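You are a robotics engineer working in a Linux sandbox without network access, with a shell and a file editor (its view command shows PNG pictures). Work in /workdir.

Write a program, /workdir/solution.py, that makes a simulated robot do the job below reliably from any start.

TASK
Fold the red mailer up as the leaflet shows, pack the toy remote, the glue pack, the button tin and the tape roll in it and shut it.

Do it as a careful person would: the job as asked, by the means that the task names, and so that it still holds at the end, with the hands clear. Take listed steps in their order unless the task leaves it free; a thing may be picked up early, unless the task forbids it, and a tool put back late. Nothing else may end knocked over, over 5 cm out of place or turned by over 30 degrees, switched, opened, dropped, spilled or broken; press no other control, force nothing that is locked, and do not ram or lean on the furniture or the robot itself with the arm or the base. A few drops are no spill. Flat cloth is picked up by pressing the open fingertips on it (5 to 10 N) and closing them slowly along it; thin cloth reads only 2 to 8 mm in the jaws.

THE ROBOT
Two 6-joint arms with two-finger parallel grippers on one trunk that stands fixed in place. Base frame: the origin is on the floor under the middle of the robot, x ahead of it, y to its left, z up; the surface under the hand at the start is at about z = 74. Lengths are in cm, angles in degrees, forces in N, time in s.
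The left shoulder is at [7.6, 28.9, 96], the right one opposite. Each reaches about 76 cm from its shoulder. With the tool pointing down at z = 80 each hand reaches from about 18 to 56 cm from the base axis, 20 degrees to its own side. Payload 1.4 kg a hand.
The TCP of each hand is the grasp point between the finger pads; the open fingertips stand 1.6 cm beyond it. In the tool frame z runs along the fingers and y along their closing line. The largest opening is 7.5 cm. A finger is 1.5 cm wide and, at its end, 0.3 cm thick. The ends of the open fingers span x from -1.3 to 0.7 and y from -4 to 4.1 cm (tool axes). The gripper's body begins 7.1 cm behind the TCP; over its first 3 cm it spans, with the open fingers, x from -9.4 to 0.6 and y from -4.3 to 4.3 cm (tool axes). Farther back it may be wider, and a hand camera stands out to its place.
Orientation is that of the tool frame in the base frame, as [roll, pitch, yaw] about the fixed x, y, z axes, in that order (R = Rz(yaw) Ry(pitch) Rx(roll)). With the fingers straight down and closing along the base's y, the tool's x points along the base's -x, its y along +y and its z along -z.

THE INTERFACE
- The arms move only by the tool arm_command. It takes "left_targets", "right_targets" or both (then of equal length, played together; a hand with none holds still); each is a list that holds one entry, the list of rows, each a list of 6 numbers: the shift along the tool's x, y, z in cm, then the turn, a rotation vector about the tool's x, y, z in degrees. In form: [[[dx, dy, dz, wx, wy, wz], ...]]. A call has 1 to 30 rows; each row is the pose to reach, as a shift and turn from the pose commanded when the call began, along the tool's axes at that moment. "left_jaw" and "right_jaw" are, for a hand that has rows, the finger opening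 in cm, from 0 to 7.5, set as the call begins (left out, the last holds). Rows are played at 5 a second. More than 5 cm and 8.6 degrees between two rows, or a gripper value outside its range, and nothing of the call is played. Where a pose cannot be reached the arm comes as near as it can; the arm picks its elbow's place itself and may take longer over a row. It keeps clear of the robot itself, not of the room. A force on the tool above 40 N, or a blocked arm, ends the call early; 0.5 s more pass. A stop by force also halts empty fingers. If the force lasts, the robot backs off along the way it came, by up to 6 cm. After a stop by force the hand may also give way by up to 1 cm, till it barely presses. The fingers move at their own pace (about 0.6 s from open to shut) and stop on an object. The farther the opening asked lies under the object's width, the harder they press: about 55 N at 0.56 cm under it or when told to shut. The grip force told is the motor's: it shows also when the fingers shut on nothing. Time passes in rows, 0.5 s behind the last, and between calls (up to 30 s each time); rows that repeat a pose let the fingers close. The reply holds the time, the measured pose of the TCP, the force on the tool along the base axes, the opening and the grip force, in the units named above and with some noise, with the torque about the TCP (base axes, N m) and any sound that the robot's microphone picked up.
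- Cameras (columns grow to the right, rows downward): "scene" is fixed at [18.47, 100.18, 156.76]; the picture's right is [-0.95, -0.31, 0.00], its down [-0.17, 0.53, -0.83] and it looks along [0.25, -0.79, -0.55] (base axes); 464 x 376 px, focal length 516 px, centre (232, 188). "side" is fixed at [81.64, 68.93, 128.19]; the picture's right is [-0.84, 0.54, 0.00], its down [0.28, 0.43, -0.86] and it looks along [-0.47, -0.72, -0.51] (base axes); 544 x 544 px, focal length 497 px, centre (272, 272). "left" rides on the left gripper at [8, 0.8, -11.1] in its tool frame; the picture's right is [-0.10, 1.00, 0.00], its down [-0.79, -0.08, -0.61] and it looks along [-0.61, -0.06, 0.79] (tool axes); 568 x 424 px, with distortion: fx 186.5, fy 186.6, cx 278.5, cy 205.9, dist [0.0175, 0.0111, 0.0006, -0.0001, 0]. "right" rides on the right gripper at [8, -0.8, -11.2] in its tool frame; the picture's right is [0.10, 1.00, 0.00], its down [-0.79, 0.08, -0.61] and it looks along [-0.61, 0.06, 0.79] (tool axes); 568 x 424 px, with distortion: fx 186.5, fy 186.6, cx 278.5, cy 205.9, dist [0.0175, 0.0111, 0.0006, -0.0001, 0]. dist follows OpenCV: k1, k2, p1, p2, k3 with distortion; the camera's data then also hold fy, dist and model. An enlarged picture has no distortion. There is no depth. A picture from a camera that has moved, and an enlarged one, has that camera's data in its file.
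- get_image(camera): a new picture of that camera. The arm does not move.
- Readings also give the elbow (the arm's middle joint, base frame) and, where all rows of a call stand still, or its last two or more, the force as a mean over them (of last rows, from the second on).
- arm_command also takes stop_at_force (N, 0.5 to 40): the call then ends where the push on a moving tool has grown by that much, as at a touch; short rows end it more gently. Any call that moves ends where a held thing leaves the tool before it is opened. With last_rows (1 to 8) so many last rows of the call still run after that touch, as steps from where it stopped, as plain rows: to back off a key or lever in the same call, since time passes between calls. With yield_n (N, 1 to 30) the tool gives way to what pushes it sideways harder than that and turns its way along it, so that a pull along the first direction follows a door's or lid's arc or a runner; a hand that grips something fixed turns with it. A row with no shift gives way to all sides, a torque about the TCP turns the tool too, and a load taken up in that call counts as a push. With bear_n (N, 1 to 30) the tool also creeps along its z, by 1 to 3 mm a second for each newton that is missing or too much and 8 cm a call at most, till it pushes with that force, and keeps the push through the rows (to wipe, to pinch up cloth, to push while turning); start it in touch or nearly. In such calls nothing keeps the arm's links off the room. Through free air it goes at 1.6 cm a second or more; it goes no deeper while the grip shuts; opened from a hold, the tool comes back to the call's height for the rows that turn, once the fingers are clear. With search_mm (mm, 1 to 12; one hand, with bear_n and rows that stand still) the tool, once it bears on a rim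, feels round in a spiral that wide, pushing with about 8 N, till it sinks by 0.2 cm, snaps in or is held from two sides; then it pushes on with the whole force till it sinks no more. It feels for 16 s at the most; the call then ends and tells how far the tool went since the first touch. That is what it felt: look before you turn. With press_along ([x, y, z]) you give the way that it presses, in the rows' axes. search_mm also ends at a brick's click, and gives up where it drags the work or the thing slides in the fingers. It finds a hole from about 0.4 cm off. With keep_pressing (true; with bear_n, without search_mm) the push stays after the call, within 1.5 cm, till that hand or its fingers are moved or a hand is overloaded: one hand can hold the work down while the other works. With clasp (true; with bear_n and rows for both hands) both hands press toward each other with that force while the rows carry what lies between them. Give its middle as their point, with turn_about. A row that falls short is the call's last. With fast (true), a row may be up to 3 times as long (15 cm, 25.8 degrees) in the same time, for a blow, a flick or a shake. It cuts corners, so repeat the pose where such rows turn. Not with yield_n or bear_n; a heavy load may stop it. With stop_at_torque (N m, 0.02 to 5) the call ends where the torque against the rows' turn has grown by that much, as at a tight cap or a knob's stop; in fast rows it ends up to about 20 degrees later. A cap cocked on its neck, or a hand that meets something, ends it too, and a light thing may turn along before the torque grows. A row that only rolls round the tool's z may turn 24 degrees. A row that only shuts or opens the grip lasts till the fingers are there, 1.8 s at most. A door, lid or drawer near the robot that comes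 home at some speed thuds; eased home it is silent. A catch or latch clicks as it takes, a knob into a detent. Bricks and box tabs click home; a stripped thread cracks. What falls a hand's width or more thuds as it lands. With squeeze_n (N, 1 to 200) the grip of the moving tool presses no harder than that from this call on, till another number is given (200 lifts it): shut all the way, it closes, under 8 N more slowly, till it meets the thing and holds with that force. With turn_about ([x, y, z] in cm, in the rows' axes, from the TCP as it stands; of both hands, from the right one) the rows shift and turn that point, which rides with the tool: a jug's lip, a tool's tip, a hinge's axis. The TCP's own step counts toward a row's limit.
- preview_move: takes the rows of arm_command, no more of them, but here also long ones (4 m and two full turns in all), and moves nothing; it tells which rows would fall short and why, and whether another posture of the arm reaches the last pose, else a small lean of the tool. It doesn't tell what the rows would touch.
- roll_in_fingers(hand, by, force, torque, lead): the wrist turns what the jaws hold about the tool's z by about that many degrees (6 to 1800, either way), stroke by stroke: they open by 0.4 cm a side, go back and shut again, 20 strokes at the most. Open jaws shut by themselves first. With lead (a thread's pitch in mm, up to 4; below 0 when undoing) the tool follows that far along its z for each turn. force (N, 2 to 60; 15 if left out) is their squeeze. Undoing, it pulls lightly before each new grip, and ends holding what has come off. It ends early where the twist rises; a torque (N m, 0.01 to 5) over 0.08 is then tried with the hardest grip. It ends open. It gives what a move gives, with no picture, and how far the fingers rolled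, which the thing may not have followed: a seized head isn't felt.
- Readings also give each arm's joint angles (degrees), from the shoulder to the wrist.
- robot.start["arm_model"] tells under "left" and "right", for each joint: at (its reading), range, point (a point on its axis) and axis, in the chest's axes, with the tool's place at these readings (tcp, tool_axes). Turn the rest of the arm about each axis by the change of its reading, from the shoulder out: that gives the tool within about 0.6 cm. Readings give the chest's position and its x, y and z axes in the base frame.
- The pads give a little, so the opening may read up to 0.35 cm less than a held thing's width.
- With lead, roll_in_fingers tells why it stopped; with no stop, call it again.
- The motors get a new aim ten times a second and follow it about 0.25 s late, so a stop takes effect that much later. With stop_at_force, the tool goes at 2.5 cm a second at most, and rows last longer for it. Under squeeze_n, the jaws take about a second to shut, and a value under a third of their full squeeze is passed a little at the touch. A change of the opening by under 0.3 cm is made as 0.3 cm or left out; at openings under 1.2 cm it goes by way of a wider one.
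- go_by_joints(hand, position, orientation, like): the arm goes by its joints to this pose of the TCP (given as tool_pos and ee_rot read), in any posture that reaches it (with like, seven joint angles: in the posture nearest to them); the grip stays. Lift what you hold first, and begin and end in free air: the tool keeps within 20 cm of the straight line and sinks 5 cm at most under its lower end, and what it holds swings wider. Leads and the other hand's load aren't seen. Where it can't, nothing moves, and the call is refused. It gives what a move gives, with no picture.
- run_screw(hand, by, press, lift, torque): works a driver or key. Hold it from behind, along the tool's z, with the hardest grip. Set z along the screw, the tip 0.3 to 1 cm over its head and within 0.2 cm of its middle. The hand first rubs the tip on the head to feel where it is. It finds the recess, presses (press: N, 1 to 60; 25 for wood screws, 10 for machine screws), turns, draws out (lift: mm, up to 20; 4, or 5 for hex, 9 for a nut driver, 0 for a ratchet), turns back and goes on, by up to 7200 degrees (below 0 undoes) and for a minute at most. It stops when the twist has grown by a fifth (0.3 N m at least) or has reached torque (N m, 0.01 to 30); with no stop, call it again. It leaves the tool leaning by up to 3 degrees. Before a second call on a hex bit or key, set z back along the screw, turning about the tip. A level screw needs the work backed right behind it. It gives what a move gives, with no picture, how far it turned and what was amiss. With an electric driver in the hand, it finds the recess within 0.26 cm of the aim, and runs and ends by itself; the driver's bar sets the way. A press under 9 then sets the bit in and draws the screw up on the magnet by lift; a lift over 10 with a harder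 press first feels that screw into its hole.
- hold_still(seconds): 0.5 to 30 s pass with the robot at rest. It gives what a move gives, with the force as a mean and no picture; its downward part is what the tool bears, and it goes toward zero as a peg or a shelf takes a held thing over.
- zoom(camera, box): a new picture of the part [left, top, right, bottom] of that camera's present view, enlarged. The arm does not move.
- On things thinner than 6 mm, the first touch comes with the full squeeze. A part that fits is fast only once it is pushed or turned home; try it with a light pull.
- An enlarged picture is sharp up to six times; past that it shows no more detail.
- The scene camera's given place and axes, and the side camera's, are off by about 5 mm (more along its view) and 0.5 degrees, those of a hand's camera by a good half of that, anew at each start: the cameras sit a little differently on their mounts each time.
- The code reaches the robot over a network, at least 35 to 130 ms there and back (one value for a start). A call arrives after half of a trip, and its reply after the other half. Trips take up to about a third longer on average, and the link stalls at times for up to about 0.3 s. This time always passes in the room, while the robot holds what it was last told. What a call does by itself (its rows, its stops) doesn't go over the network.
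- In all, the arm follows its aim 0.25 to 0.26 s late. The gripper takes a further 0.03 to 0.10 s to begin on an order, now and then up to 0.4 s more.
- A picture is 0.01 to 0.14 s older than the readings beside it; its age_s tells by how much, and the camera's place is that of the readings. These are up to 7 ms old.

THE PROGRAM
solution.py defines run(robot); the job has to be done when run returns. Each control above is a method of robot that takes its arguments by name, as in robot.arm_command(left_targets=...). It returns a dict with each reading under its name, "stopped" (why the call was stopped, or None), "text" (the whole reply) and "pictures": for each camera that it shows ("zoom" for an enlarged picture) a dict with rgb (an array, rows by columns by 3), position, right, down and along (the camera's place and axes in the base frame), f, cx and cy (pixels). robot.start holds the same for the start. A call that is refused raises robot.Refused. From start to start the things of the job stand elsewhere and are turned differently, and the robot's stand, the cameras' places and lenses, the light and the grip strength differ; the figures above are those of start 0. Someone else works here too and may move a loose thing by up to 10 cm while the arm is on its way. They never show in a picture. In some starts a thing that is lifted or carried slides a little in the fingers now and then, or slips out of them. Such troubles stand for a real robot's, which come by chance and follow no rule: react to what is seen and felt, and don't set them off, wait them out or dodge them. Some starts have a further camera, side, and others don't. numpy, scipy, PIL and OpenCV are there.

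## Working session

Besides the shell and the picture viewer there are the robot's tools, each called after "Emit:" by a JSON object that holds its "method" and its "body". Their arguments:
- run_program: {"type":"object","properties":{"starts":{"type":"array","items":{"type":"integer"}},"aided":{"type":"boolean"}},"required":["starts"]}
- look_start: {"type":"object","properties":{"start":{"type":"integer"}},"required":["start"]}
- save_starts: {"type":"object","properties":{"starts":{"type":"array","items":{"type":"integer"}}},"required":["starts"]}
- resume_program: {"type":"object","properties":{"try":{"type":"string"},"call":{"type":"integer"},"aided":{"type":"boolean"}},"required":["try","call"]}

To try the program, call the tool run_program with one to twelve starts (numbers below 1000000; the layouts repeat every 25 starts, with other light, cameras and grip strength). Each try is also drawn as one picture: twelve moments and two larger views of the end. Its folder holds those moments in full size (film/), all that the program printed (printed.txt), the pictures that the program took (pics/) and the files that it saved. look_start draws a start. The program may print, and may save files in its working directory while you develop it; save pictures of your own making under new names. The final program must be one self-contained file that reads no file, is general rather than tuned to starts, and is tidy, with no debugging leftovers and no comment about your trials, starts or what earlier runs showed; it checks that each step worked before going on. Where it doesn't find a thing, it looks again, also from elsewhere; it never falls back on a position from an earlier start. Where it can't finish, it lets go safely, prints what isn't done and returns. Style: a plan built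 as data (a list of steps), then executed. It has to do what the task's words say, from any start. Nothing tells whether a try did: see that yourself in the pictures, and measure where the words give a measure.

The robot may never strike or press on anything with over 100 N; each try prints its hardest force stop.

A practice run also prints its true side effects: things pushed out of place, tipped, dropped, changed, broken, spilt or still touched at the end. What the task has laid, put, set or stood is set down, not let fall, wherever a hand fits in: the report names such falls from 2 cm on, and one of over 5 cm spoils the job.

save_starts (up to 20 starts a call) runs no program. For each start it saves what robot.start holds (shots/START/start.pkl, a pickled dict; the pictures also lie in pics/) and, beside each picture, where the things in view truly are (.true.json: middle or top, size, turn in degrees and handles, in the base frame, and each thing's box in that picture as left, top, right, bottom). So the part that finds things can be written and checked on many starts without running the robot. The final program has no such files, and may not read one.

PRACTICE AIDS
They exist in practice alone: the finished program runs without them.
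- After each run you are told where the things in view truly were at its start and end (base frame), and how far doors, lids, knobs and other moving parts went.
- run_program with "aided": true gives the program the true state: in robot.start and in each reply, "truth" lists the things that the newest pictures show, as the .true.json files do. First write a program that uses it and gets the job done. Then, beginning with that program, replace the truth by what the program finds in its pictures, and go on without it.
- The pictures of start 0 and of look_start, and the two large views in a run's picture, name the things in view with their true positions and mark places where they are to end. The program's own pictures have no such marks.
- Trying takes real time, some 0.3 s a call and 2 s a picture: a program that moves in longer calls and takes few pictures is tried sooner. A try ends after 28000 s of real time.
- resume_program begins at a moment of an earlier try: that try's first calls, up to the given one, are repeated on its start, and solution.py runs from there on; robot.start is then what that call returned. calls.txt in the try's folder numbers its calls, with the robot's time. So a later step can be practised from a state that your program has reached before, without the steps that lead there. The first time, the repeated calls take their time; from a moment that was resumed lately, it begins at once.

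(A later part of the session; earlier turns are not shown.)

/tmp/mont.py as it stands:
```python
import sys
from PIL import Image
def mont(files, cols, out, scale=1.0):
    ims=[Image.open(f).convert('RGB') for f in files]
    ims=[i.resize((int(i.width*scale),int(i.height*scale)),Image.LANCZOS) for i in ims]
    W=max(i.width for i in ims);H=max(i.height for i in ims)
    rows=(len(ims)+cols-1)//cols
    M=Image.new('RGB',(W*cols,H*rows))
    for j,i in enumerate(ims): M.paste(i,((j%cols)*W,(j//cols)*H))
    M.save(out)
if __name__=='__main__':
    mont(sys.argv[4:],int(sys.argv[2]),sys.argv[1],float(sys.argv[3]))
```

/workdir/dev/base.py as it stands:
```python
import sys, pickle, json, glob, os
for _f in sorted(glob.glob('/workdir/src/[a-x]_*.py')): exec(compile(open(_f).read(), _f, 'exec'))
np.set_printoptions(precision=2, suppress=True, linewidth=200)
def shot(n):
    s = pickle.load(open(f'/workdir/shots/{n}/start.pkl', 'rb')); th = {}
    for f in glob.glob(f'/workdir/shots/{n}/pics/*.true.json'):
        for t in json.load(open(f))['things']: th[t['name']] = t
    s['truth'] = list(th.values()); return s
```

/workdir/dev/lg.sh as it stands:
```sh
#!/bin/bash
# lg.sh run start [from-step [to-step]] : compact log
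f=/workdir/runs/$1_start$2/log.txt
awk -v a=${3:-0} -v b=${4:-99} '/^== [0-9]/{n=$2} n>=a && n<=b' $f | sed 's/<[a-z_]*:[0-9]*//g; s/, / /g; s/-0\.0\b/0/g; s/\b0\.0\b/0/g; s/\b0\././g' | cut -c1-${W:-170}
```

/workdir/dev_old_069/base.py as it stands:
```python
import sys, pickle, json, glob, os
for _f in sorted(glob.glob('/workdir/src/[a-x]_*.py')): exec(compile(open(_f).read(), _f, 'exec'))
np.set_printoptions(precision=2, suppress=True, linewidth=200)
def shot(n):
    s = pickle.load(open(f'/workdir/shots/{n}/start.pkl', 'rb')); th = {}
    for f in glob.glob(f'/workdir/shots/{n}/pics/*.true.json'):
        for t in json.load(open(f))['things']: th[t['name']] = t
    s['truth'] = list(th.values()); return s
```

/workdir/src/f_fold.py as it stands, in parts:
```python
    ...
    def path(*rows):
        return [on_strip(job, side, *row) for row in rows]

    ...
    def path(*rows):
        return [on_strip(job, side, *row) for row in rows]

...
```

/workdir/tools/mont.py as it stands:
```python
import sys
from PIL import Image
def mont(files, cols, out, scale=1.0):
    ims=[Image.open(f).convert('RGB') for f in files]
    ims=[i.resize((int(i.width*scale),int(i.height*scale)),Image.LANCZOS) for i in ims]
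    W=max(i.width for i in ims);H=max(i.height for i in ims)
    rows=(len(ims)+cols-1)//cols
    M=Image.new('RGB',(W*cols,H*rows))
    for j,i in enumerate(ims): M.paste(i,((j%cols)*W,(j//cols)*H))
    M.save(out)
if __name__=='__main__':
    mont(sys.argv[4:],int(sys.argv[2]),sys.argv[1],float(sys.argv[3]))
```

Emit:
{"method": "run_program", "body": {"starts": [7,0,8,3], "aided": true}}

```text
start 7: the program ran to its end; ended at 152 s after 119 calls; force stops 0; side effects: mailer is still touched; picture: runs/071_start7/film.png
truly, at the start (base frame, cm): red mailer middle [47.3, -1.6, 74.1], turned -81.0 degrees; toy remote middle [59.5, 33.4, 75.7], turned 171.0 degrees; red mailer inside top [47.7, -1.5, 74.3], turned -81.0 degrees; glue pack middle [56.5, -43.6, 75.8], turned 65.0 degrees; button tin middle [67.0, -46.8, 75.8], turned 73.0 degrees; tape roll middle [72.2, 30.9, 75.7], turned -101.0 degrees; red mailer right front ear middle [41.3, -15.6, 74.1], turned to -0.0 degrees (shut 90.0, open 0.0); red mailer right outer wall middle [49.5, -15.1, 74.1], turned to -0.0 degrees (shut 90.0, open 0.0); red mailer right wall top middle [50.0, -18.3, 74.1], turned to 0.0 degrees (shut 90.0, open 0.0); red mailer front wall middle [39.1, -2.9, 74.1], turned to -0.0 degrees (shut 90.0, open 0.0); red mailer right inner wall middle [50.5, -21.5, 74.1], turned to 0.0 degrees (shut 90.0, open 0.0); red mailer right back ear middle [57.4, -13.0, 74.1], turned to 0.0 degrees (shut 90.0, open 0.0); red mailer back wall middle [55.5, -0.3, 74.1], turned to -0.0 degrees (shut 90.0, open 0.0); red mailer left front ear middle [37.2, 9.8, 74.1], turned to -0.0 degrees (shut 90.0, open 0.0); red mailer right lid wing middle [65.5, -10.6, 74.1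], turned to 0.0 degrees (shut 90.0, open 0.0); red mailer left outer wall middle [45.1, 12.0, 74.1], turned to -0.0 degrees (shut 90.0, open 0.0)
truly, at the end (base frame, cm): red mailer middle [41.4, 0.1, 74.1], turned -89.0 degrees; toy remote middle [59.5, 33.4, 75.7], turned 171.0 degrees; red mailer inside top [41.8, 0.1, 74.3], turned -89.0 degrees; glue pack middle [56.5, -43.6, 75.8], turned 65.0 degrees; button tin middle [67.0, -46.8, 75.8], turned 73.0 degrees; tape roll middle [72.2, 30.9, 75.7], turned -101.0 degrees; red mailer front wall middle [33.1, 0.0, 74.1], turned to -0.0 degrees (shut 90.0, open 0.0); red mailer right front ear middle [33.5, -12.9, 74.1], turned to 0.0 degrees (shut 90.0, open 0.0); red mailer back wall middle [49.7, 0.3, 74.1], turned to -0.0 degrees (shut 90.0, open 0.0); red mailer right outer wall middle [41.7, -13.6, 74.2], turned to 0.0 degrees (shut 90.0, open 0.0); red mailer left front ear middle [33.0, 12.8, 74.1], turned to 0.0 degrees (shut 90.0, open 0.0); red mailer right wall top middle [41.7, -16.8, 74.2], turned to 0.2 degrees (shut 90.0, open 0.0); red mailer left outer wall middle [41.1, 13.9, 74.2], turned to 0.0 degrees (shut 90.0, open 0.0); red mailer right inner wall middle [41.8, -20.0, 74.2], turned to -0.0 degrees (shut 90.0, open 0.0); red mailer left wall top middle [41.1, 17.1, 74.2], turned to 0.2 degrees (shut 90.0, open 0.0); red mailer left back ear middle [49.3, 13.1, 74.2], turned to 0.0 degrees (shut 90.0, open 0.0)
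truly, parts that move: red mailer right front ear turns from 90 (shut) to 0 (open) degrees: -0 at the start, -0 to -0 on the way, 0 at the end; red mailer right outer wall turns from 90 (shut) to 0 (open) degrees: -0 at the start, -0 to -0 on the way, 0 at the end; red mailer right wall top turns from 90 (shut) to 0 (open) degrees: 0 at the start, 0 to 0.2 on the way, 0.2 at the end; red mailer front wall turns from 90 (shut) to 0 (open) degrees: -0 at the start, -0 to -0 on the way, -0 at the end; red mailer right inner wall turns from 90 (shut) to 0 (open) degrees: 0 at the start, 0 to 0 on the way, -0 at the end; red mailer right back ear turns from 90 (shut) to 0 (open) degrees: 0 at the start, 0 to 0 on the way, 0 at the end; red mailer back wall turns from 90 (shut) to 0 (open) degrees: -0 at the start, -0 to -0 on the way, -0 at the end; red mailer left front ear turns from 90 (shut) to 0 (open) degrees: -0 at the start, -0 to -0 on the way, 0 at the end
step 4 stand the front wall up call 118 Failed('the right hand missed the front wall')

start 0: the program ran to its end; ended at 412 s after 332 calls; force stops 0; side effects: mailer left back ear is still touched; mailer back is still touched; mailer lid is still touched; mailer right dust is still touched; mailer right roll is still touched; picture: runs/071_start0/film.png
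truly, at the start (base frame, cm): red mailer middle [40.5, -7.3, 74.1], turned -133.0 degrees; toy remote middle [43.7, 24.8, 75.7], turned -135.0 degrees; red mailer inside top [40.8, -7.6, 74.3], turned -133.0 degrees; glue pack middle [62.0, -43.4, 75.8], turned -58.0 degrees; button tin middle [53.6, -50.5, 75.8], turned -50.0 degrees; tape roll middle [53.2, 33.6, 75.7], turned -47.0 degrees; red mailer right back ear middle [37.7, -22.3, 74.1], turned to 0.0 degrees (shut 90.0, open 0.0); red mailer right wall top middle [28.9, -19.7, 74.1], turned to 0.0 degrees (shut 90.0, open 0.0); red mailer right lid wing middle [44.5, -27.2, 74.1], turned to 0.0 degrees (shut 90.0, open 0.0); red mailer right outer wall middle [31.1, -17.3, 74.1], turned to -0.0 degrees (shut 90.0, open 0.0); red mailer right inner wall middle [26.7, -22.0, 74.1], turned to 0.0 degrees (shut 90.0, open 0.0); red mailer front wall middle [34.4, -1.6, 74.1], turned to 0.0 degrees (shut 90.0, open 0.0); red mailer left front ear middle [43.3, 7.7, 74.1], turned to -0.0 degrees (shut 90.0, open 0.0); red mailer back wall middle [46.6, -12.9, 74.1], turned to -0.0 degrees (shut 90.0, open 0.0); red mailer right front ear middle [25.7, -11.1, 74.1], turned to -0.0 degrees (shut 90.0, open 0.0); red mailer lid middle [52.5, -18.5, 74.1], turned to -0.0 degrees (shut 90.0, open 0.0)
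truly, at the end (base frame, cm): red mailer middle [38.3, -4.8, 74.1], turned -95.0 degrees; toy remote middle [41.4, 27.1, 75.7], turned -145.0 degrees; red mailer inside top [38.7, -4.8, 74.3], turned -95.0 degrees; glue pack middle [62.0, -43.4, 75.8], turned -58.0 degrees; button tin middle [53.6, -50.5, 75.8], turned -50.0 degrees; tape roll middle [52.3, 34.1, 75.7], turned -58.0 degrees; red mailer left back ear middle [42.4, 5.2, 77.0], turned to 94.4 degrees (shut 90.0, open 0.0); red mailer right back ear middle [40.5, -15.5, 77.0], turned to 89.4 degrees (shut 90.0, open 0.0); red mailer right wall top middle [37.4, -15.3, 79.9], turned to 93.7 degrees (shut 90.0, open 0.0); red mailer right inner wall middle [37.4, -14.9, 77.1], turned to 85.6 degrees (shut 90.0, open 0.0); red mailer left front ear middle [36.1, 6.2, 77.0], turned to 84.3 degrees (shut 90.0, open 0.0); red mailer left outer wall middle [39.5, 8.9, 74.6], turned to 8.5 degrees (shut 90.0, open 0.0); red mailer right outer wall middle [37.4, -15.6, 77.1], turned to 89.5 degrees (shut 90.0, open 0.0); red mailer right front ear middle [34.3, -15.0, 77.0], turned to 89.4 degrees (shut 90.0, open 0.0); red mailer left wall top middle [39.8, 12.1, 75.1], turned to 1.1 degrees (shut 90.0, open 0.0); red mailer back wall middle [43.8, -5.2, 77.1], turned to 87.5 degrees (shut 90.0, open 0.0)
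truly, parts that move: red mailer right back ear turns from 90 (shut) to 0 (open) degrees: 0 at the start, 0 to 159.9 on the way, 89.4 at the end; red mailer right wall top turns from 90 (shut) to 0 (open) degrees: 0 at the start, 0 to 93.7 on the way, 93.7 at the end; red mailer right lid wing turns from 90 (shut) to 0 (open) degrees: 0 at the start, -16.6 to 0.2 on the way, -16.6 at the end; red mailer right outer wall turns from 90 (shut) to 0 (open) degrees: -0 at the start, -0 to 90.5 on the way, 89.5 at the end; red mailer right inner wall turns from 90 (shut) to 0 (open) degrees: 0 at the start, 0 to 107.6 on the way, 85.6 at the end; red mailer front wall turns from 90 (shut) to 0 (open) degrees: 0 at the start, 0 to 141.5 on the way, 87.8 at the end; red mailer left front ear turns from 90 (shut) to 0 (open) degrees: -0 at the start, -10.9 to 151.1 on the way, 84.3 at the end; red mailer back wall turns from 90 (shut) to 0 (open) degrees: -0 at the start, -0.1 to 87.7 on the way, 87.5 at the end
step 13 let go of the back wall call 331 Failed('the right hand missed the front wall')

start 8: the program ran to its end; ended at 416 s after 327 calls; force stops 0; side effects: mailer left back ear is still touched; mailer right side is still touched; mailer right roll is still touched; mailer right dust is still touched; mailer left dust is still touched; picture: runs/071_start8/film.png
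truly, at the start (base frame, cm): red mailer middle [35.2, 3.0, 74.1], turned -84.0 degrees; toy remote middle [55.6, 33.7, 75.7], turned -25.0 degrees; red mailer inside top [35.6, 3.1, 74.3], turned -84.0 degrees; glue pack middle [54.3, -34.2, 75.8], turned -54.0 degrees; button tin middle [46.4, -41.9, 75.8], turned -46.0 degrees; tape roll middle [44.0, 39.6, 75.7], turned 63.0 degrees; red mailer left wall top middle [33.4, 19.9, 74.1], turned to 0.0 degrees (shut 90.0, open 0.0); red mailer left outer wall middle [33.7, 16.7, 74.1], turned to -0.0 degrees (shut 90.0, open 0.0); red mailer left inner wall middle [33.1, 23.1, 74.1], turned to 0.0 degrees (shut 90.0, open 0.0); red mailer left back ear middle [42.0, 16.7, 74.1], turned to 0.0 degrees (shut 90.0, open 0.0); red mailer left front ear middle [25.7, 14.9, 74.1], turned to -0.0 degrees (shut 90.0, open 0.0); red mailer right front ear middle [28.5, -10.6, 74.1], turned to -0.0 degrees (shut 90.0, open 0.0); red mailer right wall top middle [37.0, -13.9, 74.1], turned to 0.0 degrees (shut 90.0, open 0.0); red mailer right inner wall middle [37.4, -17.0, 74.1], turned to 0.0 degrees (shut 90.0, open 0.0); red mailer right outer wall middle [36.7, -10.6, 74.1], turned to -0.0 degrees (shut 90.0, open 0.0); red mailer left lid wing middle [50.4, 16.5, 74.1], turned to 0.0 degrees (shut 90.0, open 0.0)
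truly, at the end (base frame, cm): red mailer middle [40.8, 0.3, 74.2], turned -66.0 degrees; toy remote middle [55.6, 33.7, 75.7], turned -25.0 degrees; red mailer inside top [41.1, 0.5, 74.3], turned -66.0 degrees; glue pack middle [54.3, -34.2, 75.8], turned -54.0 degrees; button tin middle [46.4, -41.9, 75.8], turned -46.0 degrees; tape roll middle [44.0, 39.6, 75.7], turned 63.0 degrees; red mailer left back ear middle [39.0, 11.7, 76.9], turned to 76.1 degrees (shut 90.0, open 0.0); red mailer right wall top middle [45.1, -9.2, 80.0], turned to 80.9 degrees (shut 90.0, open 0.0); red mailer left outer wall middle [35.1, 12.8, 74.5], turned to 6.3 degrees (shut 90.0, open 0.0); red mailer right lid wing middle [51.6, -7.0, 85.3], turned to -49.0 degrees (shut 90.0, open 0.0); red mailer left front ear middle [33.5, 8.7, 77.0], turned to 85.6 degrees (shut 90.0, open 0.0); red mailer right back ear middle [47.8, -8.0, 76.9], turned to 90.0 degrees (shut 90.0, open 0.0); red mailer right outer wall middle [45.2, -9.5, 77.1], turned to 90.4 degrees (shut 90.0, open 0.0); red mailer right inner wall middle [44.9, -8.9, 77.2], turned to 98.3 degrees (shut 90.0, open 0.0); red mailer left wall top middle [33.8, 15.8, 74.9], turned to 5.5 degrees (shut 90.0, open 0.0); red mailer left lid wing middle [40.8, 13.3, 85.3], turned to -1.5 degrees (shut 90.0, open 0.0)
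truly, parts that move: red mailer left wall top turns from 90 (shut) to 0 (open) degrees: 0 at the start, 0 to 17 on the way, 5.5 at the end; red mailer left outer wall turns from 90 (shut) to 0 (open) degrees: -0 at the start, -0 to 25 on the way, 6.3 at the end; red mailer left inner wall turns from 90 (shut) to 0 (open) degrees: 0 at the start, 0 to 12.7 on the way, 1.3 at the end; red mailer left back ear turns from 90 (shut) to 0 (open) degrees: 0 at the start, 0 to 159.7 on the way, 76.1 at the end; red mailer left front ear turns from 90 (shut) to 0 (open) degrees: -0 at the start, -10.9 to 152.8 on the way, 85.6 at the end; red mailer right front ear turns from 90 (shut) to 0 (open) degrees: -0 at the start, -13.3 to 152.5 on the way, 89.5 at the end; red mailer right wall top turns from 90 (shut) to 0 (open) degrees: 0 at the start, 0 to 93.7 on the way, 80.9 at the end; red mailer right inner wall turns from 90 (shut) to 0 (open) degrees: 0 at the start, 0 to 107.3 on the way, 98.3 at the end
step 13 let go of the back wall call 326 Failed('an arm was stopped on its way')

start 3: the program ran to its end; ended at 415 s after 338 calls; force stops 0; side effects: mailer left back ear is still touched; picture: runs/071_start3/film.png
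truly, at the start (base frame, cm): red mailer middle [38.8, -1.6, 74.1], turned -68.0 degrees; toy remote middle [60.8, 41.3, 75.7], turned 68.0 degrees; red mailer inside top [39.1, -1.4, 74.3], turned -68.0 degrees; glue pack middle [45.5, -34.9, 75.8], turned -104.0 degrees; button tin middle [34.5, -33.7, 75.8], turned -96.0 degrees; tape roll middle [55.5, 29.4, 75.7], turned 156.0 degrees; red mailer right front ear middle [36.1, -16.6, 74.1], turned to -0.0 degrees (shut 90.0, open 0.0); red mailer front wall middle [31.1, -4.7, 74.1], turned to -0.0 degrees (shut 90.0, open 0.0); red mailer right outer wall middle [44.0, -14.3, 74.1], turned to -0.0 degrees (shut 90.0, open 0.0); red mailer right wall top middle [45.2, -17.3, 74.1], turned to 0.0 degrees (shut 90.0, open 0.0); red mailer right inner wall middle [46.4, -20.2, 74.1], turned to 0.0 degrees (shut 90.0, open 0.0); red mailer left front ear middle [26.3, 7.2, 74.1], turned to -0.0 degrees (shut 90.0, open 0.0); red mailer right back ear middle [51.2, -10.4, 74.1], turned to 0.0 degrees (shut 90.0, open 0.0); red mailer back wall middle [46.5, 1.6, 74.1], turned to -0.0 degrees (shut 90.0, open 0.0); red mailer left outer wall middle [33.6, 11.2, 74.1], turned to -0.0 degrees (shut 90.0, open 0.0); goods board middle [39.5, -34.2, 74.4], turned -96.0 degrees
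truly, at the end (base frame, cm): red mailer middle [38.8, -1.1, 74.2], turned -85.0 degrees; toy remote middle [60.8, 41.3, 75.7], turned 68.0 degrees; red mailer inside top [39.2, -1.1, 74.3], turned -85.0 degrees; glue pack middle [45.5, -34.9, 75.8], turned -104.0 degrees; button tin middle [34.5, -33.7, 75.8], turned -96.0 degrees; tape roll middle [55.5, 29.4, 75.7], turned 156.0 degrees; red mailer left back ear middle [40.9, 9.5, 77.0], turned to 91.4 degrees (shut 90.0, open 0.0); red mailer left outer wall middle [37.6, 12.5, 74.6], turned to 8.3 degrees (shut 90.0, open 0.0); red mailer left front ear middle [34.3, 9.2, 77.3], turned to 85.8 degrees (shut 90.0, open 0.0); red mailer left wall top middle [37.3, 15.7, 75.1], turned to 3.5 degrees (shut 90.0, open 0.0); red mailer left lid wing middle [43.3, 11.1, 85.3], turned to 1.3 degrees (shut 90.0, open 0.0); red mailer left inner wall middle [37.0, 18.8, 75.8], turned to 1.2 degrees (shut 90.0, open 0.0); red mailer back wall middle [44.2, -0.6, 77.1], turned to 88.7 degrees (shut 90.0, open 0.0); red mailer lid middle [44.4, -0.6, 85.2], turned to 0.4 degrees (shut 90.0, open 0.0); red mailer front wall middle [32.9, -1.6, 77.0], turned to 79.6 degrees (shut 90.0, open 0.0); red mailer right inner wall middle [39.9, -14.5, 80.4], turned to 67.8 degrees (shut 90.0, open 0.0)
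truly, parts that move: red mailer right front ear turns from 90 (shut) to 0 (open) degrees: -0 at the start, -0 to 153.7 on the way, 85.6 at the end; red mailer front wall turns from 90 (shut) to 0 (open) degrees: -0 at the start, -0 to 134 on the way, 79.6 at the end; red mailer right outer wall turns from 90 (shut) to 0 (open) degrees: -0 at the start, -0 to 90.5 on the way, 25.4 at the end; red mailer right wall top turns from 90 (shut) to 0 (open) degrees: 0 at the start, 0 to 57.9 on the way, 30.4 at the end; red mailer right inner wall turns from 90 (shut) to 0 (open) degrees: 0 at the start, 0 to 122.6 on the way, 67.8 at the end; red mailer left front ear turns from 90 (shut) to 0 (open) degrees: -0 at the start, -0.7 to 153.1 on the way, 85.8 at the end; red mailer right back ear turns from 90 (shut) to 0 (open) degrees: 0 at the start, 0 to 161.9 on the way, 87.9 at the end; red mailer back wall turns from 90 (shut) to 0 (open) degrees: -0 at the start, -0.4 to 88.7 on the way, 88.7 at the end
step 12 roll the right side wall in call 337 Failed('the mailer is not seen as expected')
```

```bash
cd /workdir; dev/lg.sh 071 7 0 4 | grep -v "square_up:1" | head -48; for s in 0 8 3; do echo; dev/lg.sh 071 $s 0 2 | grep "locate\|lift_ear:2[3-9]"; done
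```

```text
== 0 find the blank and calibrate the hands on it call 0 t 0
  cal 23 misfit med 1.7 max 2.9 gauge [ .05 -.38  .  ] -.7 t 10.4
== 1 square the blank up call 35 t 43
  <38 locate square_up:4 t=43> (47.4 -2.1 -82) ag .95  d(0 -.1 -0) | err
  <44 locate square_up:4 t=54> (42.5 -.6 -88) ag .97  d(-.1 -.1 -1) | err
  <50 locate square_up:4 t=63> (41.8 -.4 -89) ag .97  d(-.1 -.1 -0) | err
  <56 locate square_up:4 t=71> (41.6 -.3 -90) ag .97  d(-.1 -.1 -0) | err
  <62 locate square_up:4 t=80> (41.5 -.3 -90) ag .97  d(-.1 -.1 -0) | err
  <68 locate square_up:4 t=88> (41.5 -.2 -90) ag .97  d(0 -.1 -0) | err
  <74 locate square_up:4 t=96> (41.5 -.3 -90) ag .97  d(-.1 -.1 -0) | err
== 2 lift the right front ear call 81 t 106
== 3 lift the front wall call 82 t 107
== 4 stand the front wall up call 83 t 108
  [85 pin_floor:2]  d(0 -.1 -0) |l e[.1 -.3 -.1] w0.00
  [87 pin_floor:3]  d(.1 0 -0) |l e[.2 0 .7] w0.00
  [89 scoop_front:13]  d(.1 0 -0) |r e[.1 -.1 -.2] w4.01
  [91 scoop_front:18]  d(.1 0 -0) |r e[.1 -.1 -.1] w4.01
  [93 scoop_front:19]  d(.1 0 -0) |r e[-.8 4.5 4.5] w4.01 |l e[.2 -.3 .6] w0.00
  [95 scoop_front:23]  d(.1 0 -0) |r e[0 .1 .2] w4.01 |l e[.2 0 .7] w0.00
  <98 locate scoop_front:26 t=128> (41.4 -.4 -89) ag .76  d(-.1 0 -0) | err
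  [100 scoop_front:18]  d(-.1 0 -0) |r e[.1 0 -.2] w4.01
  [102 scoop_front:19]  d(-.1 0 -0) |r e[-.9 4.4 4.5] w4.01 |l e[.1 -.3 .6] w0.00
  [104 scoop_front:23]  d(-.1 0 -0) |r e[-.1 .1 .2] w4.01 |l e[.1 -.1 .7] w0.00
  <107 locate scoop_front:26 t=138> (41.5 -.4 -89) ag .82  d(-.1 0 -0) | err
  [109 scoop_front:18]  d(-.1 0 -0) |r e[.1 .1 0] w4.01
  [111 scoop_front:19]  d(-.1 0 -0) |r e[-.9 4.4 4.6] w4.01 |l e[.1 -.2 .7] w0.00
  [113 scoop_front:23]  d(-.1 0 -0) |r e[0 0 0] w4.01 |l e[.1 -.1 .7] w0.00
  <116 locate scoop_front:26 t=149> (41.5 -.4 -89) ag .81  d(-.1 0 -0) | err
  [118 scoop_front:28]  d(-.1 0 -0) |r e[1.6 -2.5 -2.5] w0.00
Traceback (most recent call last):
  File "solution.py" line 786 in pinch
    need(.1 < job.arms[side].width < .9 f'the {side} hand missed the {what}')
    ~~~~^^^^^^^^^^^^^^^^^^^^^^^^^^^^^^^^^^^^^^^^^^^^^^^^^^^^^^^^^^^^^^^^^^^^^^^^
  File "solution.py" line 169 in need
    raise Failed(complaint)
<run_path>.Failed: the right hand missed the front wall


  <38 locate square_up:4 t=43> (40.0 -7.0 -133) ag .91  d(0 -.1 0) | err
  <45 locate square_up:4 t=56> (39.1 -5.1 -101) ag .96  d(-.2 -.1 -0) | err
  <51 locate square_up:4 t=64> (39.1 -5.6 -97) ag .94  d(-.2 -.1 1) | err
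  <57 locate square_up:4 t=73> (39.0 -5.8 -95) ag .95  d(-.2 -.1 -0) | err
  <63 locate square_up:4 t=82> (39.0 -5.8 -94) ag .95  d(-.2 -.1 -0) | err
  <69 locate square_up:4 t=90> (39.0 -5.8 -94) ag .97  d(-.2 -.1 -0) | err
  <75 locate square_up:4 t=98> (38.9 -5.8 -94) ag .97  d(-.2 -.2 0) | err
  <81 locate square_up:19 t=107> (39.0 -5.8 -94) ag .96  d(-.1 -.1 0) | err
  <90 locate lift_ear:18 t=115> (38.8 -5.8 -93) ag .77  d(-.1 0 0) | err
  <99 locate lift_ear:24 t=122> (38.9 -5.9 -93) ag .80 RFE=30 d(-.2 0 0) | err RFE+5
  [101 lift_ear:25] RFE=10 d(-.2 0 0) |r e[0 0 0] w4.47 |l e[.1 0 .5] w0.00

  <38 locate square_up:4 t=43> (34.2 3.2 -84) ag .96  d(0 0 -0) | err
  <44 locate square_up:4 t=53> (36.6 -.8 -87) ag .96  d(0 -.1 -0) | err
  <50 locate square_up:4 t=62> (36.8 -1.3 -87) ag .97  d(.1 0 0) | err
  <56 locate square_up:4 t=70> (36.9 -1.4 -88) ag .97  d(0 0 -0) | err
  <62 locate square_up:4 t=79> (36.9 -1.4 -88) ag .97  d(0 0 -0) | err
  <68 locate square_up:4 t=88> (37.0 -1.4 -88) ag .97  d(0 0 -0) | err
  <74 locate square_up:4 t=96> (37.0 -1.5 -88) ag .97  d(.1 -.1 -0) | err
  <80 locate square_up:19 t=105> (37.0 -1.5 -88) ag .97  d(.1 -.1 -0) | err
  <89 locate lift_ear:18 t=113> (36.9 -1.5 -88) ag .81  d(.1 .1 -0) | err
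  <98 locate lift_ear:24 t=121> (36.9 -1.5 -88) ag .81 RFE=30 d(.1 0 -0) | err RFE+4
  [100 lift_ear:25] RFE=10 d(.1 0 -0) |r e[.1 0 .1] w4.55 |l e[.1 0 .5] w0.00

  <38 locate square_up:4 t=44> (39.3 -1.3 -67) ag .96  d(0 -.1 -0) | err
  <44 locate square_up:4 t=54> (39.4 -.3 -83) ag .97  d(0 -.1 -0) | err
  <50 locate square_up:4 t=62> (39.4 -.2 -85) ag .97  d(-.1 -.1 -1) | err
  <56 locate square_up:4 t=71> (39.4 -.1 -85) ag .98  d(0 -.1 -0) | err
  <62 locate square_up:4 t=79> (39.4 -.2 -85) ag .98  d(0 -.1 -0) | err
  <68 locate square_up:4 t=88> (39.4 -.1 -85) ag .98  d(0 -.2 0) | err
  <74 locate square_up:4 t=96> (39.4 -.2 -85) ag .98  d(0 -.1 0) | err
  <80 locate square_up:19 t=104> (39.4 -.2 -86) ag .97  d(0 -.1 0) | err
  <89 locate lift_ear:18 t=113> (39.3 -.2 -86) ag .77  d(0 0 0) | err
  <98 locate lift_ear:24 t=120> (39.3 -.2 -86) ag .87  d(0 0 0) | err RFE+7
  [100 lift_ear:25]  d(0 0 0) |r e[-.1 0 0] w4.46 |l e[.1 -.1 .5] w0.00
  <103 locate lift_ear:18 t=124> (39.4 -.2 -86) ag .83  d(-.1 0 0) | err
  <112 locate lift_ear:24 t=131> (39.3 -.2 -86) ag .84 RFE=31 d(0 0 0) | err RFE+5
  [114 lift_ear:25] RFE=12 d(0 0 0) |r e[.2 .2 .1] w4.46 |l e[.1 -.1 .5] w0.00
```

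```bash
cd /workdir; for s in 0 8 3; do echo; W=215 dev/lg.sh 071 $s 12 13 | sed 's/LFE=8. //; s/LBE=.. //; s/LO=. //; s/LT=. //' | grep -v "^  File\|^Trace\|^    " ; done
```

```text
== 12 roll the right side wall in call 301 t 372
  [303 close_side:12] front=84 back=87 RO=9 d(-.1 0 0) |r e[.2 0 0] w0.00 |l e[.3 -.1 0] w0.22
  [305 close_side:13] front=84 back=87 RFE=89 RO=86 RT=10 RI=4 d(-.2 -.1 -1) |r e[-.2 .1 .1] w0.00 |l e[.4 -.1 0] w0.22
  [307 close_side:15] front=84 back=87 RFE=90 RBE=90 RO=90 RT=20 RI=10 d(-.3 -.3 -2) |r e[.5 -.1 0] w3.98
  [309 close_side:16] front=84 back=87 RFE=89 RO=90 RT=93 RI=68 d(-.3 -.3 -2) |r e[.2 -.1 -.2] w4.00
  [311 close_side:19] front=84 back=87 RFE=89 RO=89 RT=87 RI=77 d(-.2 -.2 -1) |r e[-.8 .1 0] w2.40 |l e[.2 -.1 0] w0.26
  [313 close_side:19] front=84 back=87 RFE=90 RO=90 RT=73 RI=108 d(-.2 -.2 -1) |r e[-.1 .2 -.1] w0.88 |l e[.2 -.1 0] w0.24
  [315 close_side:22] front=84 back=87 RFE=90 RO=90 RT=75 RI=104 d(-.2 -.2 -1) |r e[.1 -.1 -.2] w2.97
  [316 close_side:23]  |r e[0 .1 .1] w2.97
  [317 close_side:24]  |r e[0 0 0] w0.00
  !! call 318 close_side:25 heard: click click
  [319 close_side:25] front=84 back=87 RFE=90 RO=90 RT=80 RI=99 d(-.2 -.2 -1) |r e[-.2 .1 .3] w0.00
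  [320 close_side:26]  |r e[0 0 0] w0.00
  [321 close_side:27]  |r e[.1 .1 0] w0.00
  <324 locate close_side:30 t=402> (38.2 -6.6 -95) ag .83 front=88 back=88 d(-.1 -.1 0) | err front+57 RO-2
== 13 let go of the back wall call 325 t 403
  IK hold_wall:4 right margin -7 [  9.  55.  70.  95.  42. -70.]
  IK hold_wall:4 right margin -15 [ 11.  62.  62. 103.  41. -78.]
  IK hold_wall:4 right margin -11 [ 11.  64.  63.  99.  41. -78.]
  IK hold_wall:4 right margin -9 [ 11.  66.  63.  97.  41. -78.]
  IK hold_wall:4 right margin -9 [ 11.  67.  63.  97.  41. -78.]
  IK hold_wall:4 right margin -8 [ 11.  67.  63.  96.  41. -78.]
  [327 hold_wall:4] front=88 back=88 RW=-16 d(-1.9 .4 4) |r e[0 7.0 1.2] w2.97
  IK hold_wall:5 right margin -7 [ 11.  69.  63.  95.  41. -78.]
  IK hold_wall:5 right margin -5 [ 11.  71.  62.  93.  41. -78.]
  IK hold_wall:5 right margin -4 [ 11.  72.  62.  92.  41. -78.]
  IK hold_wall:5 right margin -4 [ 11.  73.  62.  92.  41. -78.]
  IK hold_wall:5 right margin -4 [ 11.  73.  62.  92.  41. -78.]
  [329 hold_wall:5] front=88 back=88 RT=94 RI=86 RW=-17 d(-2.1 .2 3) |r e[-2.2 5.5 4.4] w2.86
  IK hold_wall:6 right margin -4 [ 11.  73.  62.  92.  41. -78.]
  [331 hold_wall:6] front=88 back=88 RT=94 RI=86 RW=-17 d(-2.2 -.6 -1) |r e[-2.5 4.2 3.1] w0.00
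<run_path>.Failed: the right hand missed the front wall


== 12 roll the right side wall in call 300 t 378
  [302 close_side:12] front=84 back=88 RO=11 d(-.1 0 1) |r e[.2 0 -.1] w0.00 |l e[.3 0 -.1] w0.20
  [304 close_side:13] front=84 back=88 RFE=89 RO=88 RI=4 d(-.2 -.3 -1) |r e[-.5 .1 .2] w0.00 |l e[.3 0 -.1] w0.20
  [306 close_side:15] front=84 back=88 RFE=90 RBE=90 RO=90 RT=16 RI=10 d(-.4 -.4 -2) |r e[.7 -.1 .1] w3.96
  [308 close_side:16] front=84 back=88 RFE=89 RO=90 RT=94 RI=67 d(-.4 -.4 -1) |r e[.1 0 .1] w4.03
  [310 close_side:19] front=84 back=88 RFE=89 RO=89 RT=82 RI=85 d(-.2 -.2 -1) |r e[-.7 .3 .2] w2.15 |l e[.1 -.1 -.1] w0.26
  [312 close_side:19] front=84 back=88 RFE=90 RO=90 RT=73 RI=107 d(-.3 -.2 -0) |r e[-.1 .3 .1] w0.89 |l e[.1 -.1 -.1] w0.23
  [314 close_side:22] front=84 back=88 RFE=90 RO=90 RT=75 RI=104 d(-.3 -.2 -0) |r e[.2 -.2 -.1] w2.97
  [315 close_side:23]  |r e[.1 .1 .2] w2.97
  [316 close_side:24]  |r e[-.2 0 .1] w0.00
  !! call 317 close_side:25 heard: click click
  [318 close_side:25] front=84 back=88 RFE=90 RO=90 RT=81 RI=98 d(-.3 -.2 -0) |r e[-.3 .2 .4] w0.00
  [319 close_side:26]  |r e[0 0 0] w0.00
  [320 close_side:27]  |r e[-.1 .1 .1] w0.00
  <323 locate close_side:30 t=408> (35.5 -1.9 -88) ag .73 front=88 back=88 RO=90 d(0 .1 0) | err front+67 RO+129 tuck-2
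== 13 let go of the back wall call 324 t 410
  IK hold_wall:4 right margin -0 [ 11.  53.  74.  88.  41. -56.]
  IK hold_wall:4 right margin -9 [ 13.  60.  65.  97.  39. -64.]
  IK hold_wall:4 right margin -19 [ 16.  68.  55. 107.  38. -72.]
  IK hold_wall:4 right margin -32 [ 18.  77.  40. 120.  38. -81.]
  IK hold_wall:4 right margin -29 [ 18.  80.  39. 117.  38. -81.]
  IK hold_wall:4 right margin -28 [ 18.  83.  39. 116.  38. -81.]
  IK hold_wall:4 right margin -27 [ 18.  84.  38. 115.  38. -81.]
  IK hold_wall:4 right margin -27 [ 18.  84.  38. 115.  38. -81.]
  !! call 325 hold_wall:4 stops so far: 1
  !! call 325 hold_wall:4 stopped in row 21 (right hand): the arm was blocked; the commanded pose is now the measured one
  [326 hold_wall:4] front=88 back=88 RW=-49 d(-2.1 4.5 21) |r e[0 0 0] w3.00
<run_path>.Failed: an arm was stopped on its way


== 12 roll the right side wall in call 314 t 384
  [316 close_side:12] front=80 back=87 RBE=90 d(0 0 -0) |r e[.1 -.1 0] w0.00 |l e[.4 .2 .4] w0.20
  [318 close_side:13] front=80 back=87 RO=86 RT=13 RI=4 d(-.1 -.1 -0) |r e[-.6 .1 .2] w0.00 |l e[.3 .2 .4] w0.20
  [320 close_side:15] front=80 back=87 RFE=90 RBE=90 RO=90 RT=22 RI=9 d(-.2 -.3 -1) |r e[.3 -.1 0] w3.99
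  [322 close_side:16] front=80 back=87 RFE=89 RO=89 RT=56 RI=107 d(-.2 -.3 -1) |r e[.5 -.4 -.1] w4.03
  [324 close_side:19] front=80 back=87 RFE=90 RBE=90 RO=90 RT=55 RI=123 d(-.1 0 -0) |r e[-.3 0 .1] w1.22 |l e[.2 .2 .4] w0.26
  [326 close_side:19] front=80 back=87 RFE=90 RBE=90 RO=90 RT=58 RI=122 d(-.1 0 -0) |r e[-.1 0 .1] w0.86 |l e[.2 .1 .4] w0.23
  [328 close_side:22] front=80 back=87 RFE=90 RO=90 RT=51 RI=117 d(-.1 0 -0) |r e[-.1 0 .1] w2.97
  [329 close_side:23]  |r e[.1 -.1 0] w2.97
  [330 close_side:24]  |r e[.1 -.2 .1] w0.00
  [332 close_side:25] front=80 back=87 RO=25 RT=36 RI=90 d(-.2 -.3 -1) |r e[.3 -.6 -1.0] w0.00
  [333 close_side:26]  |r e[-.1 .1 .1] w0.00
  [334 close_side:27]  |r e[.2 .1 0] w0.00
  <337 locate close_side:30 t=414> (39.5 -1.0 -83) ag .41 front=80 back=89 RFE=86 RO=25 RT=30 RI=68 d(-.2 -.3 -1) | err front+10 RO+65
<run_path>.Failed: the mailer is not seen as expected
```

```bash
cd /workdir; ls runs/071_start7/s*; python3 tools/mont.py /tmp/a.png 3 1 runs/071_start7/s089* runs/071_start7/s091* runs/071_start7/s093*
```

```text
runs/071_start7/s085_pin_floor_2.jpg
runs/071_start7/s087_pin_floor_3.jpg
runs/071_start7/s089_scoop_front_13.jpg
runs/071_start7/s091_scoop_front_18.jpg
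runs/071_start7/s093_scoop_front_19.jpg
runs/071_start7/s095_scoop_front_23.jpg
runs/071_start7/s100_scoop_front_18.jpg
runs/071_start7/s102_scoop_front_19.jpg
runs/071_start7/s104_scoop_front_23.jpg
runs/071_start7/s109_scoop_front_18.jpg
runs/071_start7/s111_scoop_front_19.jpg
runs/071_start7/s113_scoop_front_23.jpg
runs/071_start7/s118_scoop_front_28.jpg
runs/071_start7/s119_failed.jpg
runs/071_start7/solution.py
runs/071_start7/state_01.pkl
runs/071_start7/state_02.pkl
runs/071_start7/state_03.pkl
runs/071_start7/state_04.pkl
```

View /tmp/a.png

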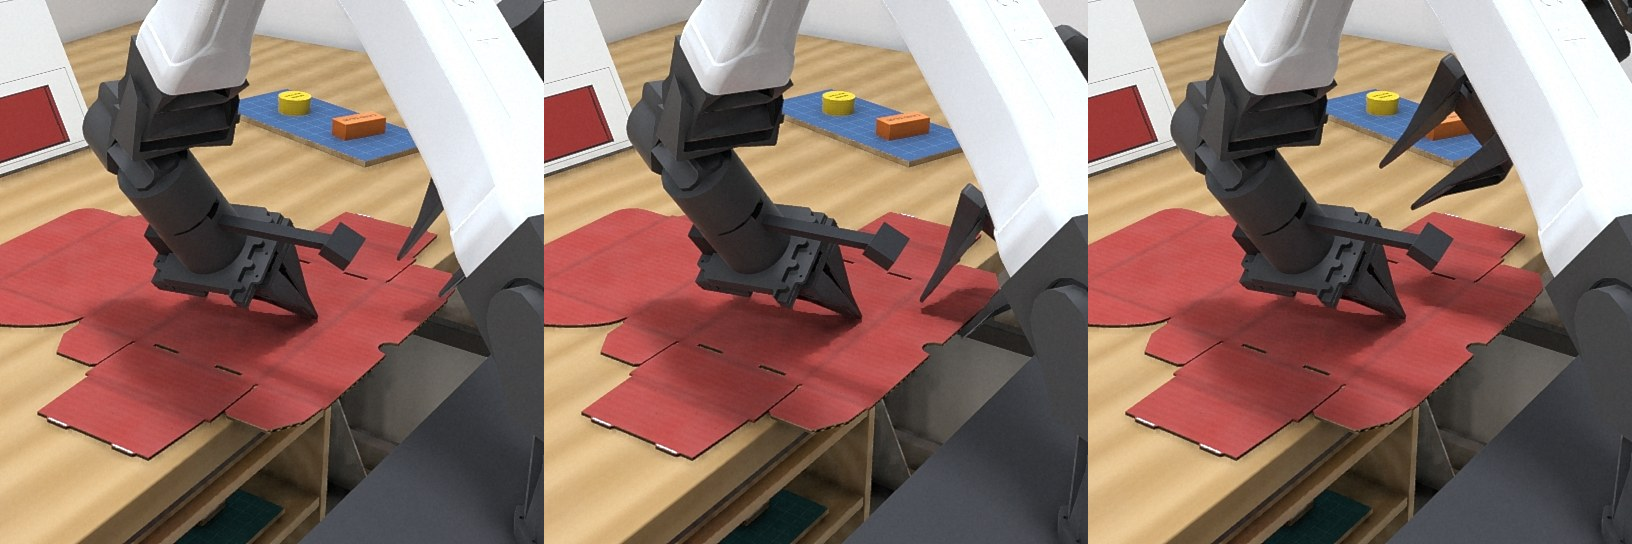

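```bash
cd /workdir; python3 - <<'E'
exec(open('dev/base.py').read())
from PIL import Image
a=Image.open('runs/071_start7/s091_scoop_front_18.jpg').crop((340,220,500,380)).resize((640,640),Image.LANCZOS)
b=Image.open('runs/071_start9/s086_scoop_front_17.jpg' if os.path.exists('runs/071_start9') else 'runs/070_start9/s086_scoop_front_17.jpg').crop((340,220,500,380)).resize((640,640),Image.LANCZOS)
Image.fromarray(np.hstack([a,b])).save('/tmp/a.png')
E
grep -n "^9[0-4]\b\|^ *9[0-4][: ]" runs/071_start7/calls.txt | cut -c1-300
```

```text
90:90 120.9 s arm_command
91:91 121.0 s zoom
92:92 125.0 s arm_command
93:93 125.1 s zoom
94:94 128.2 s arm_command
```

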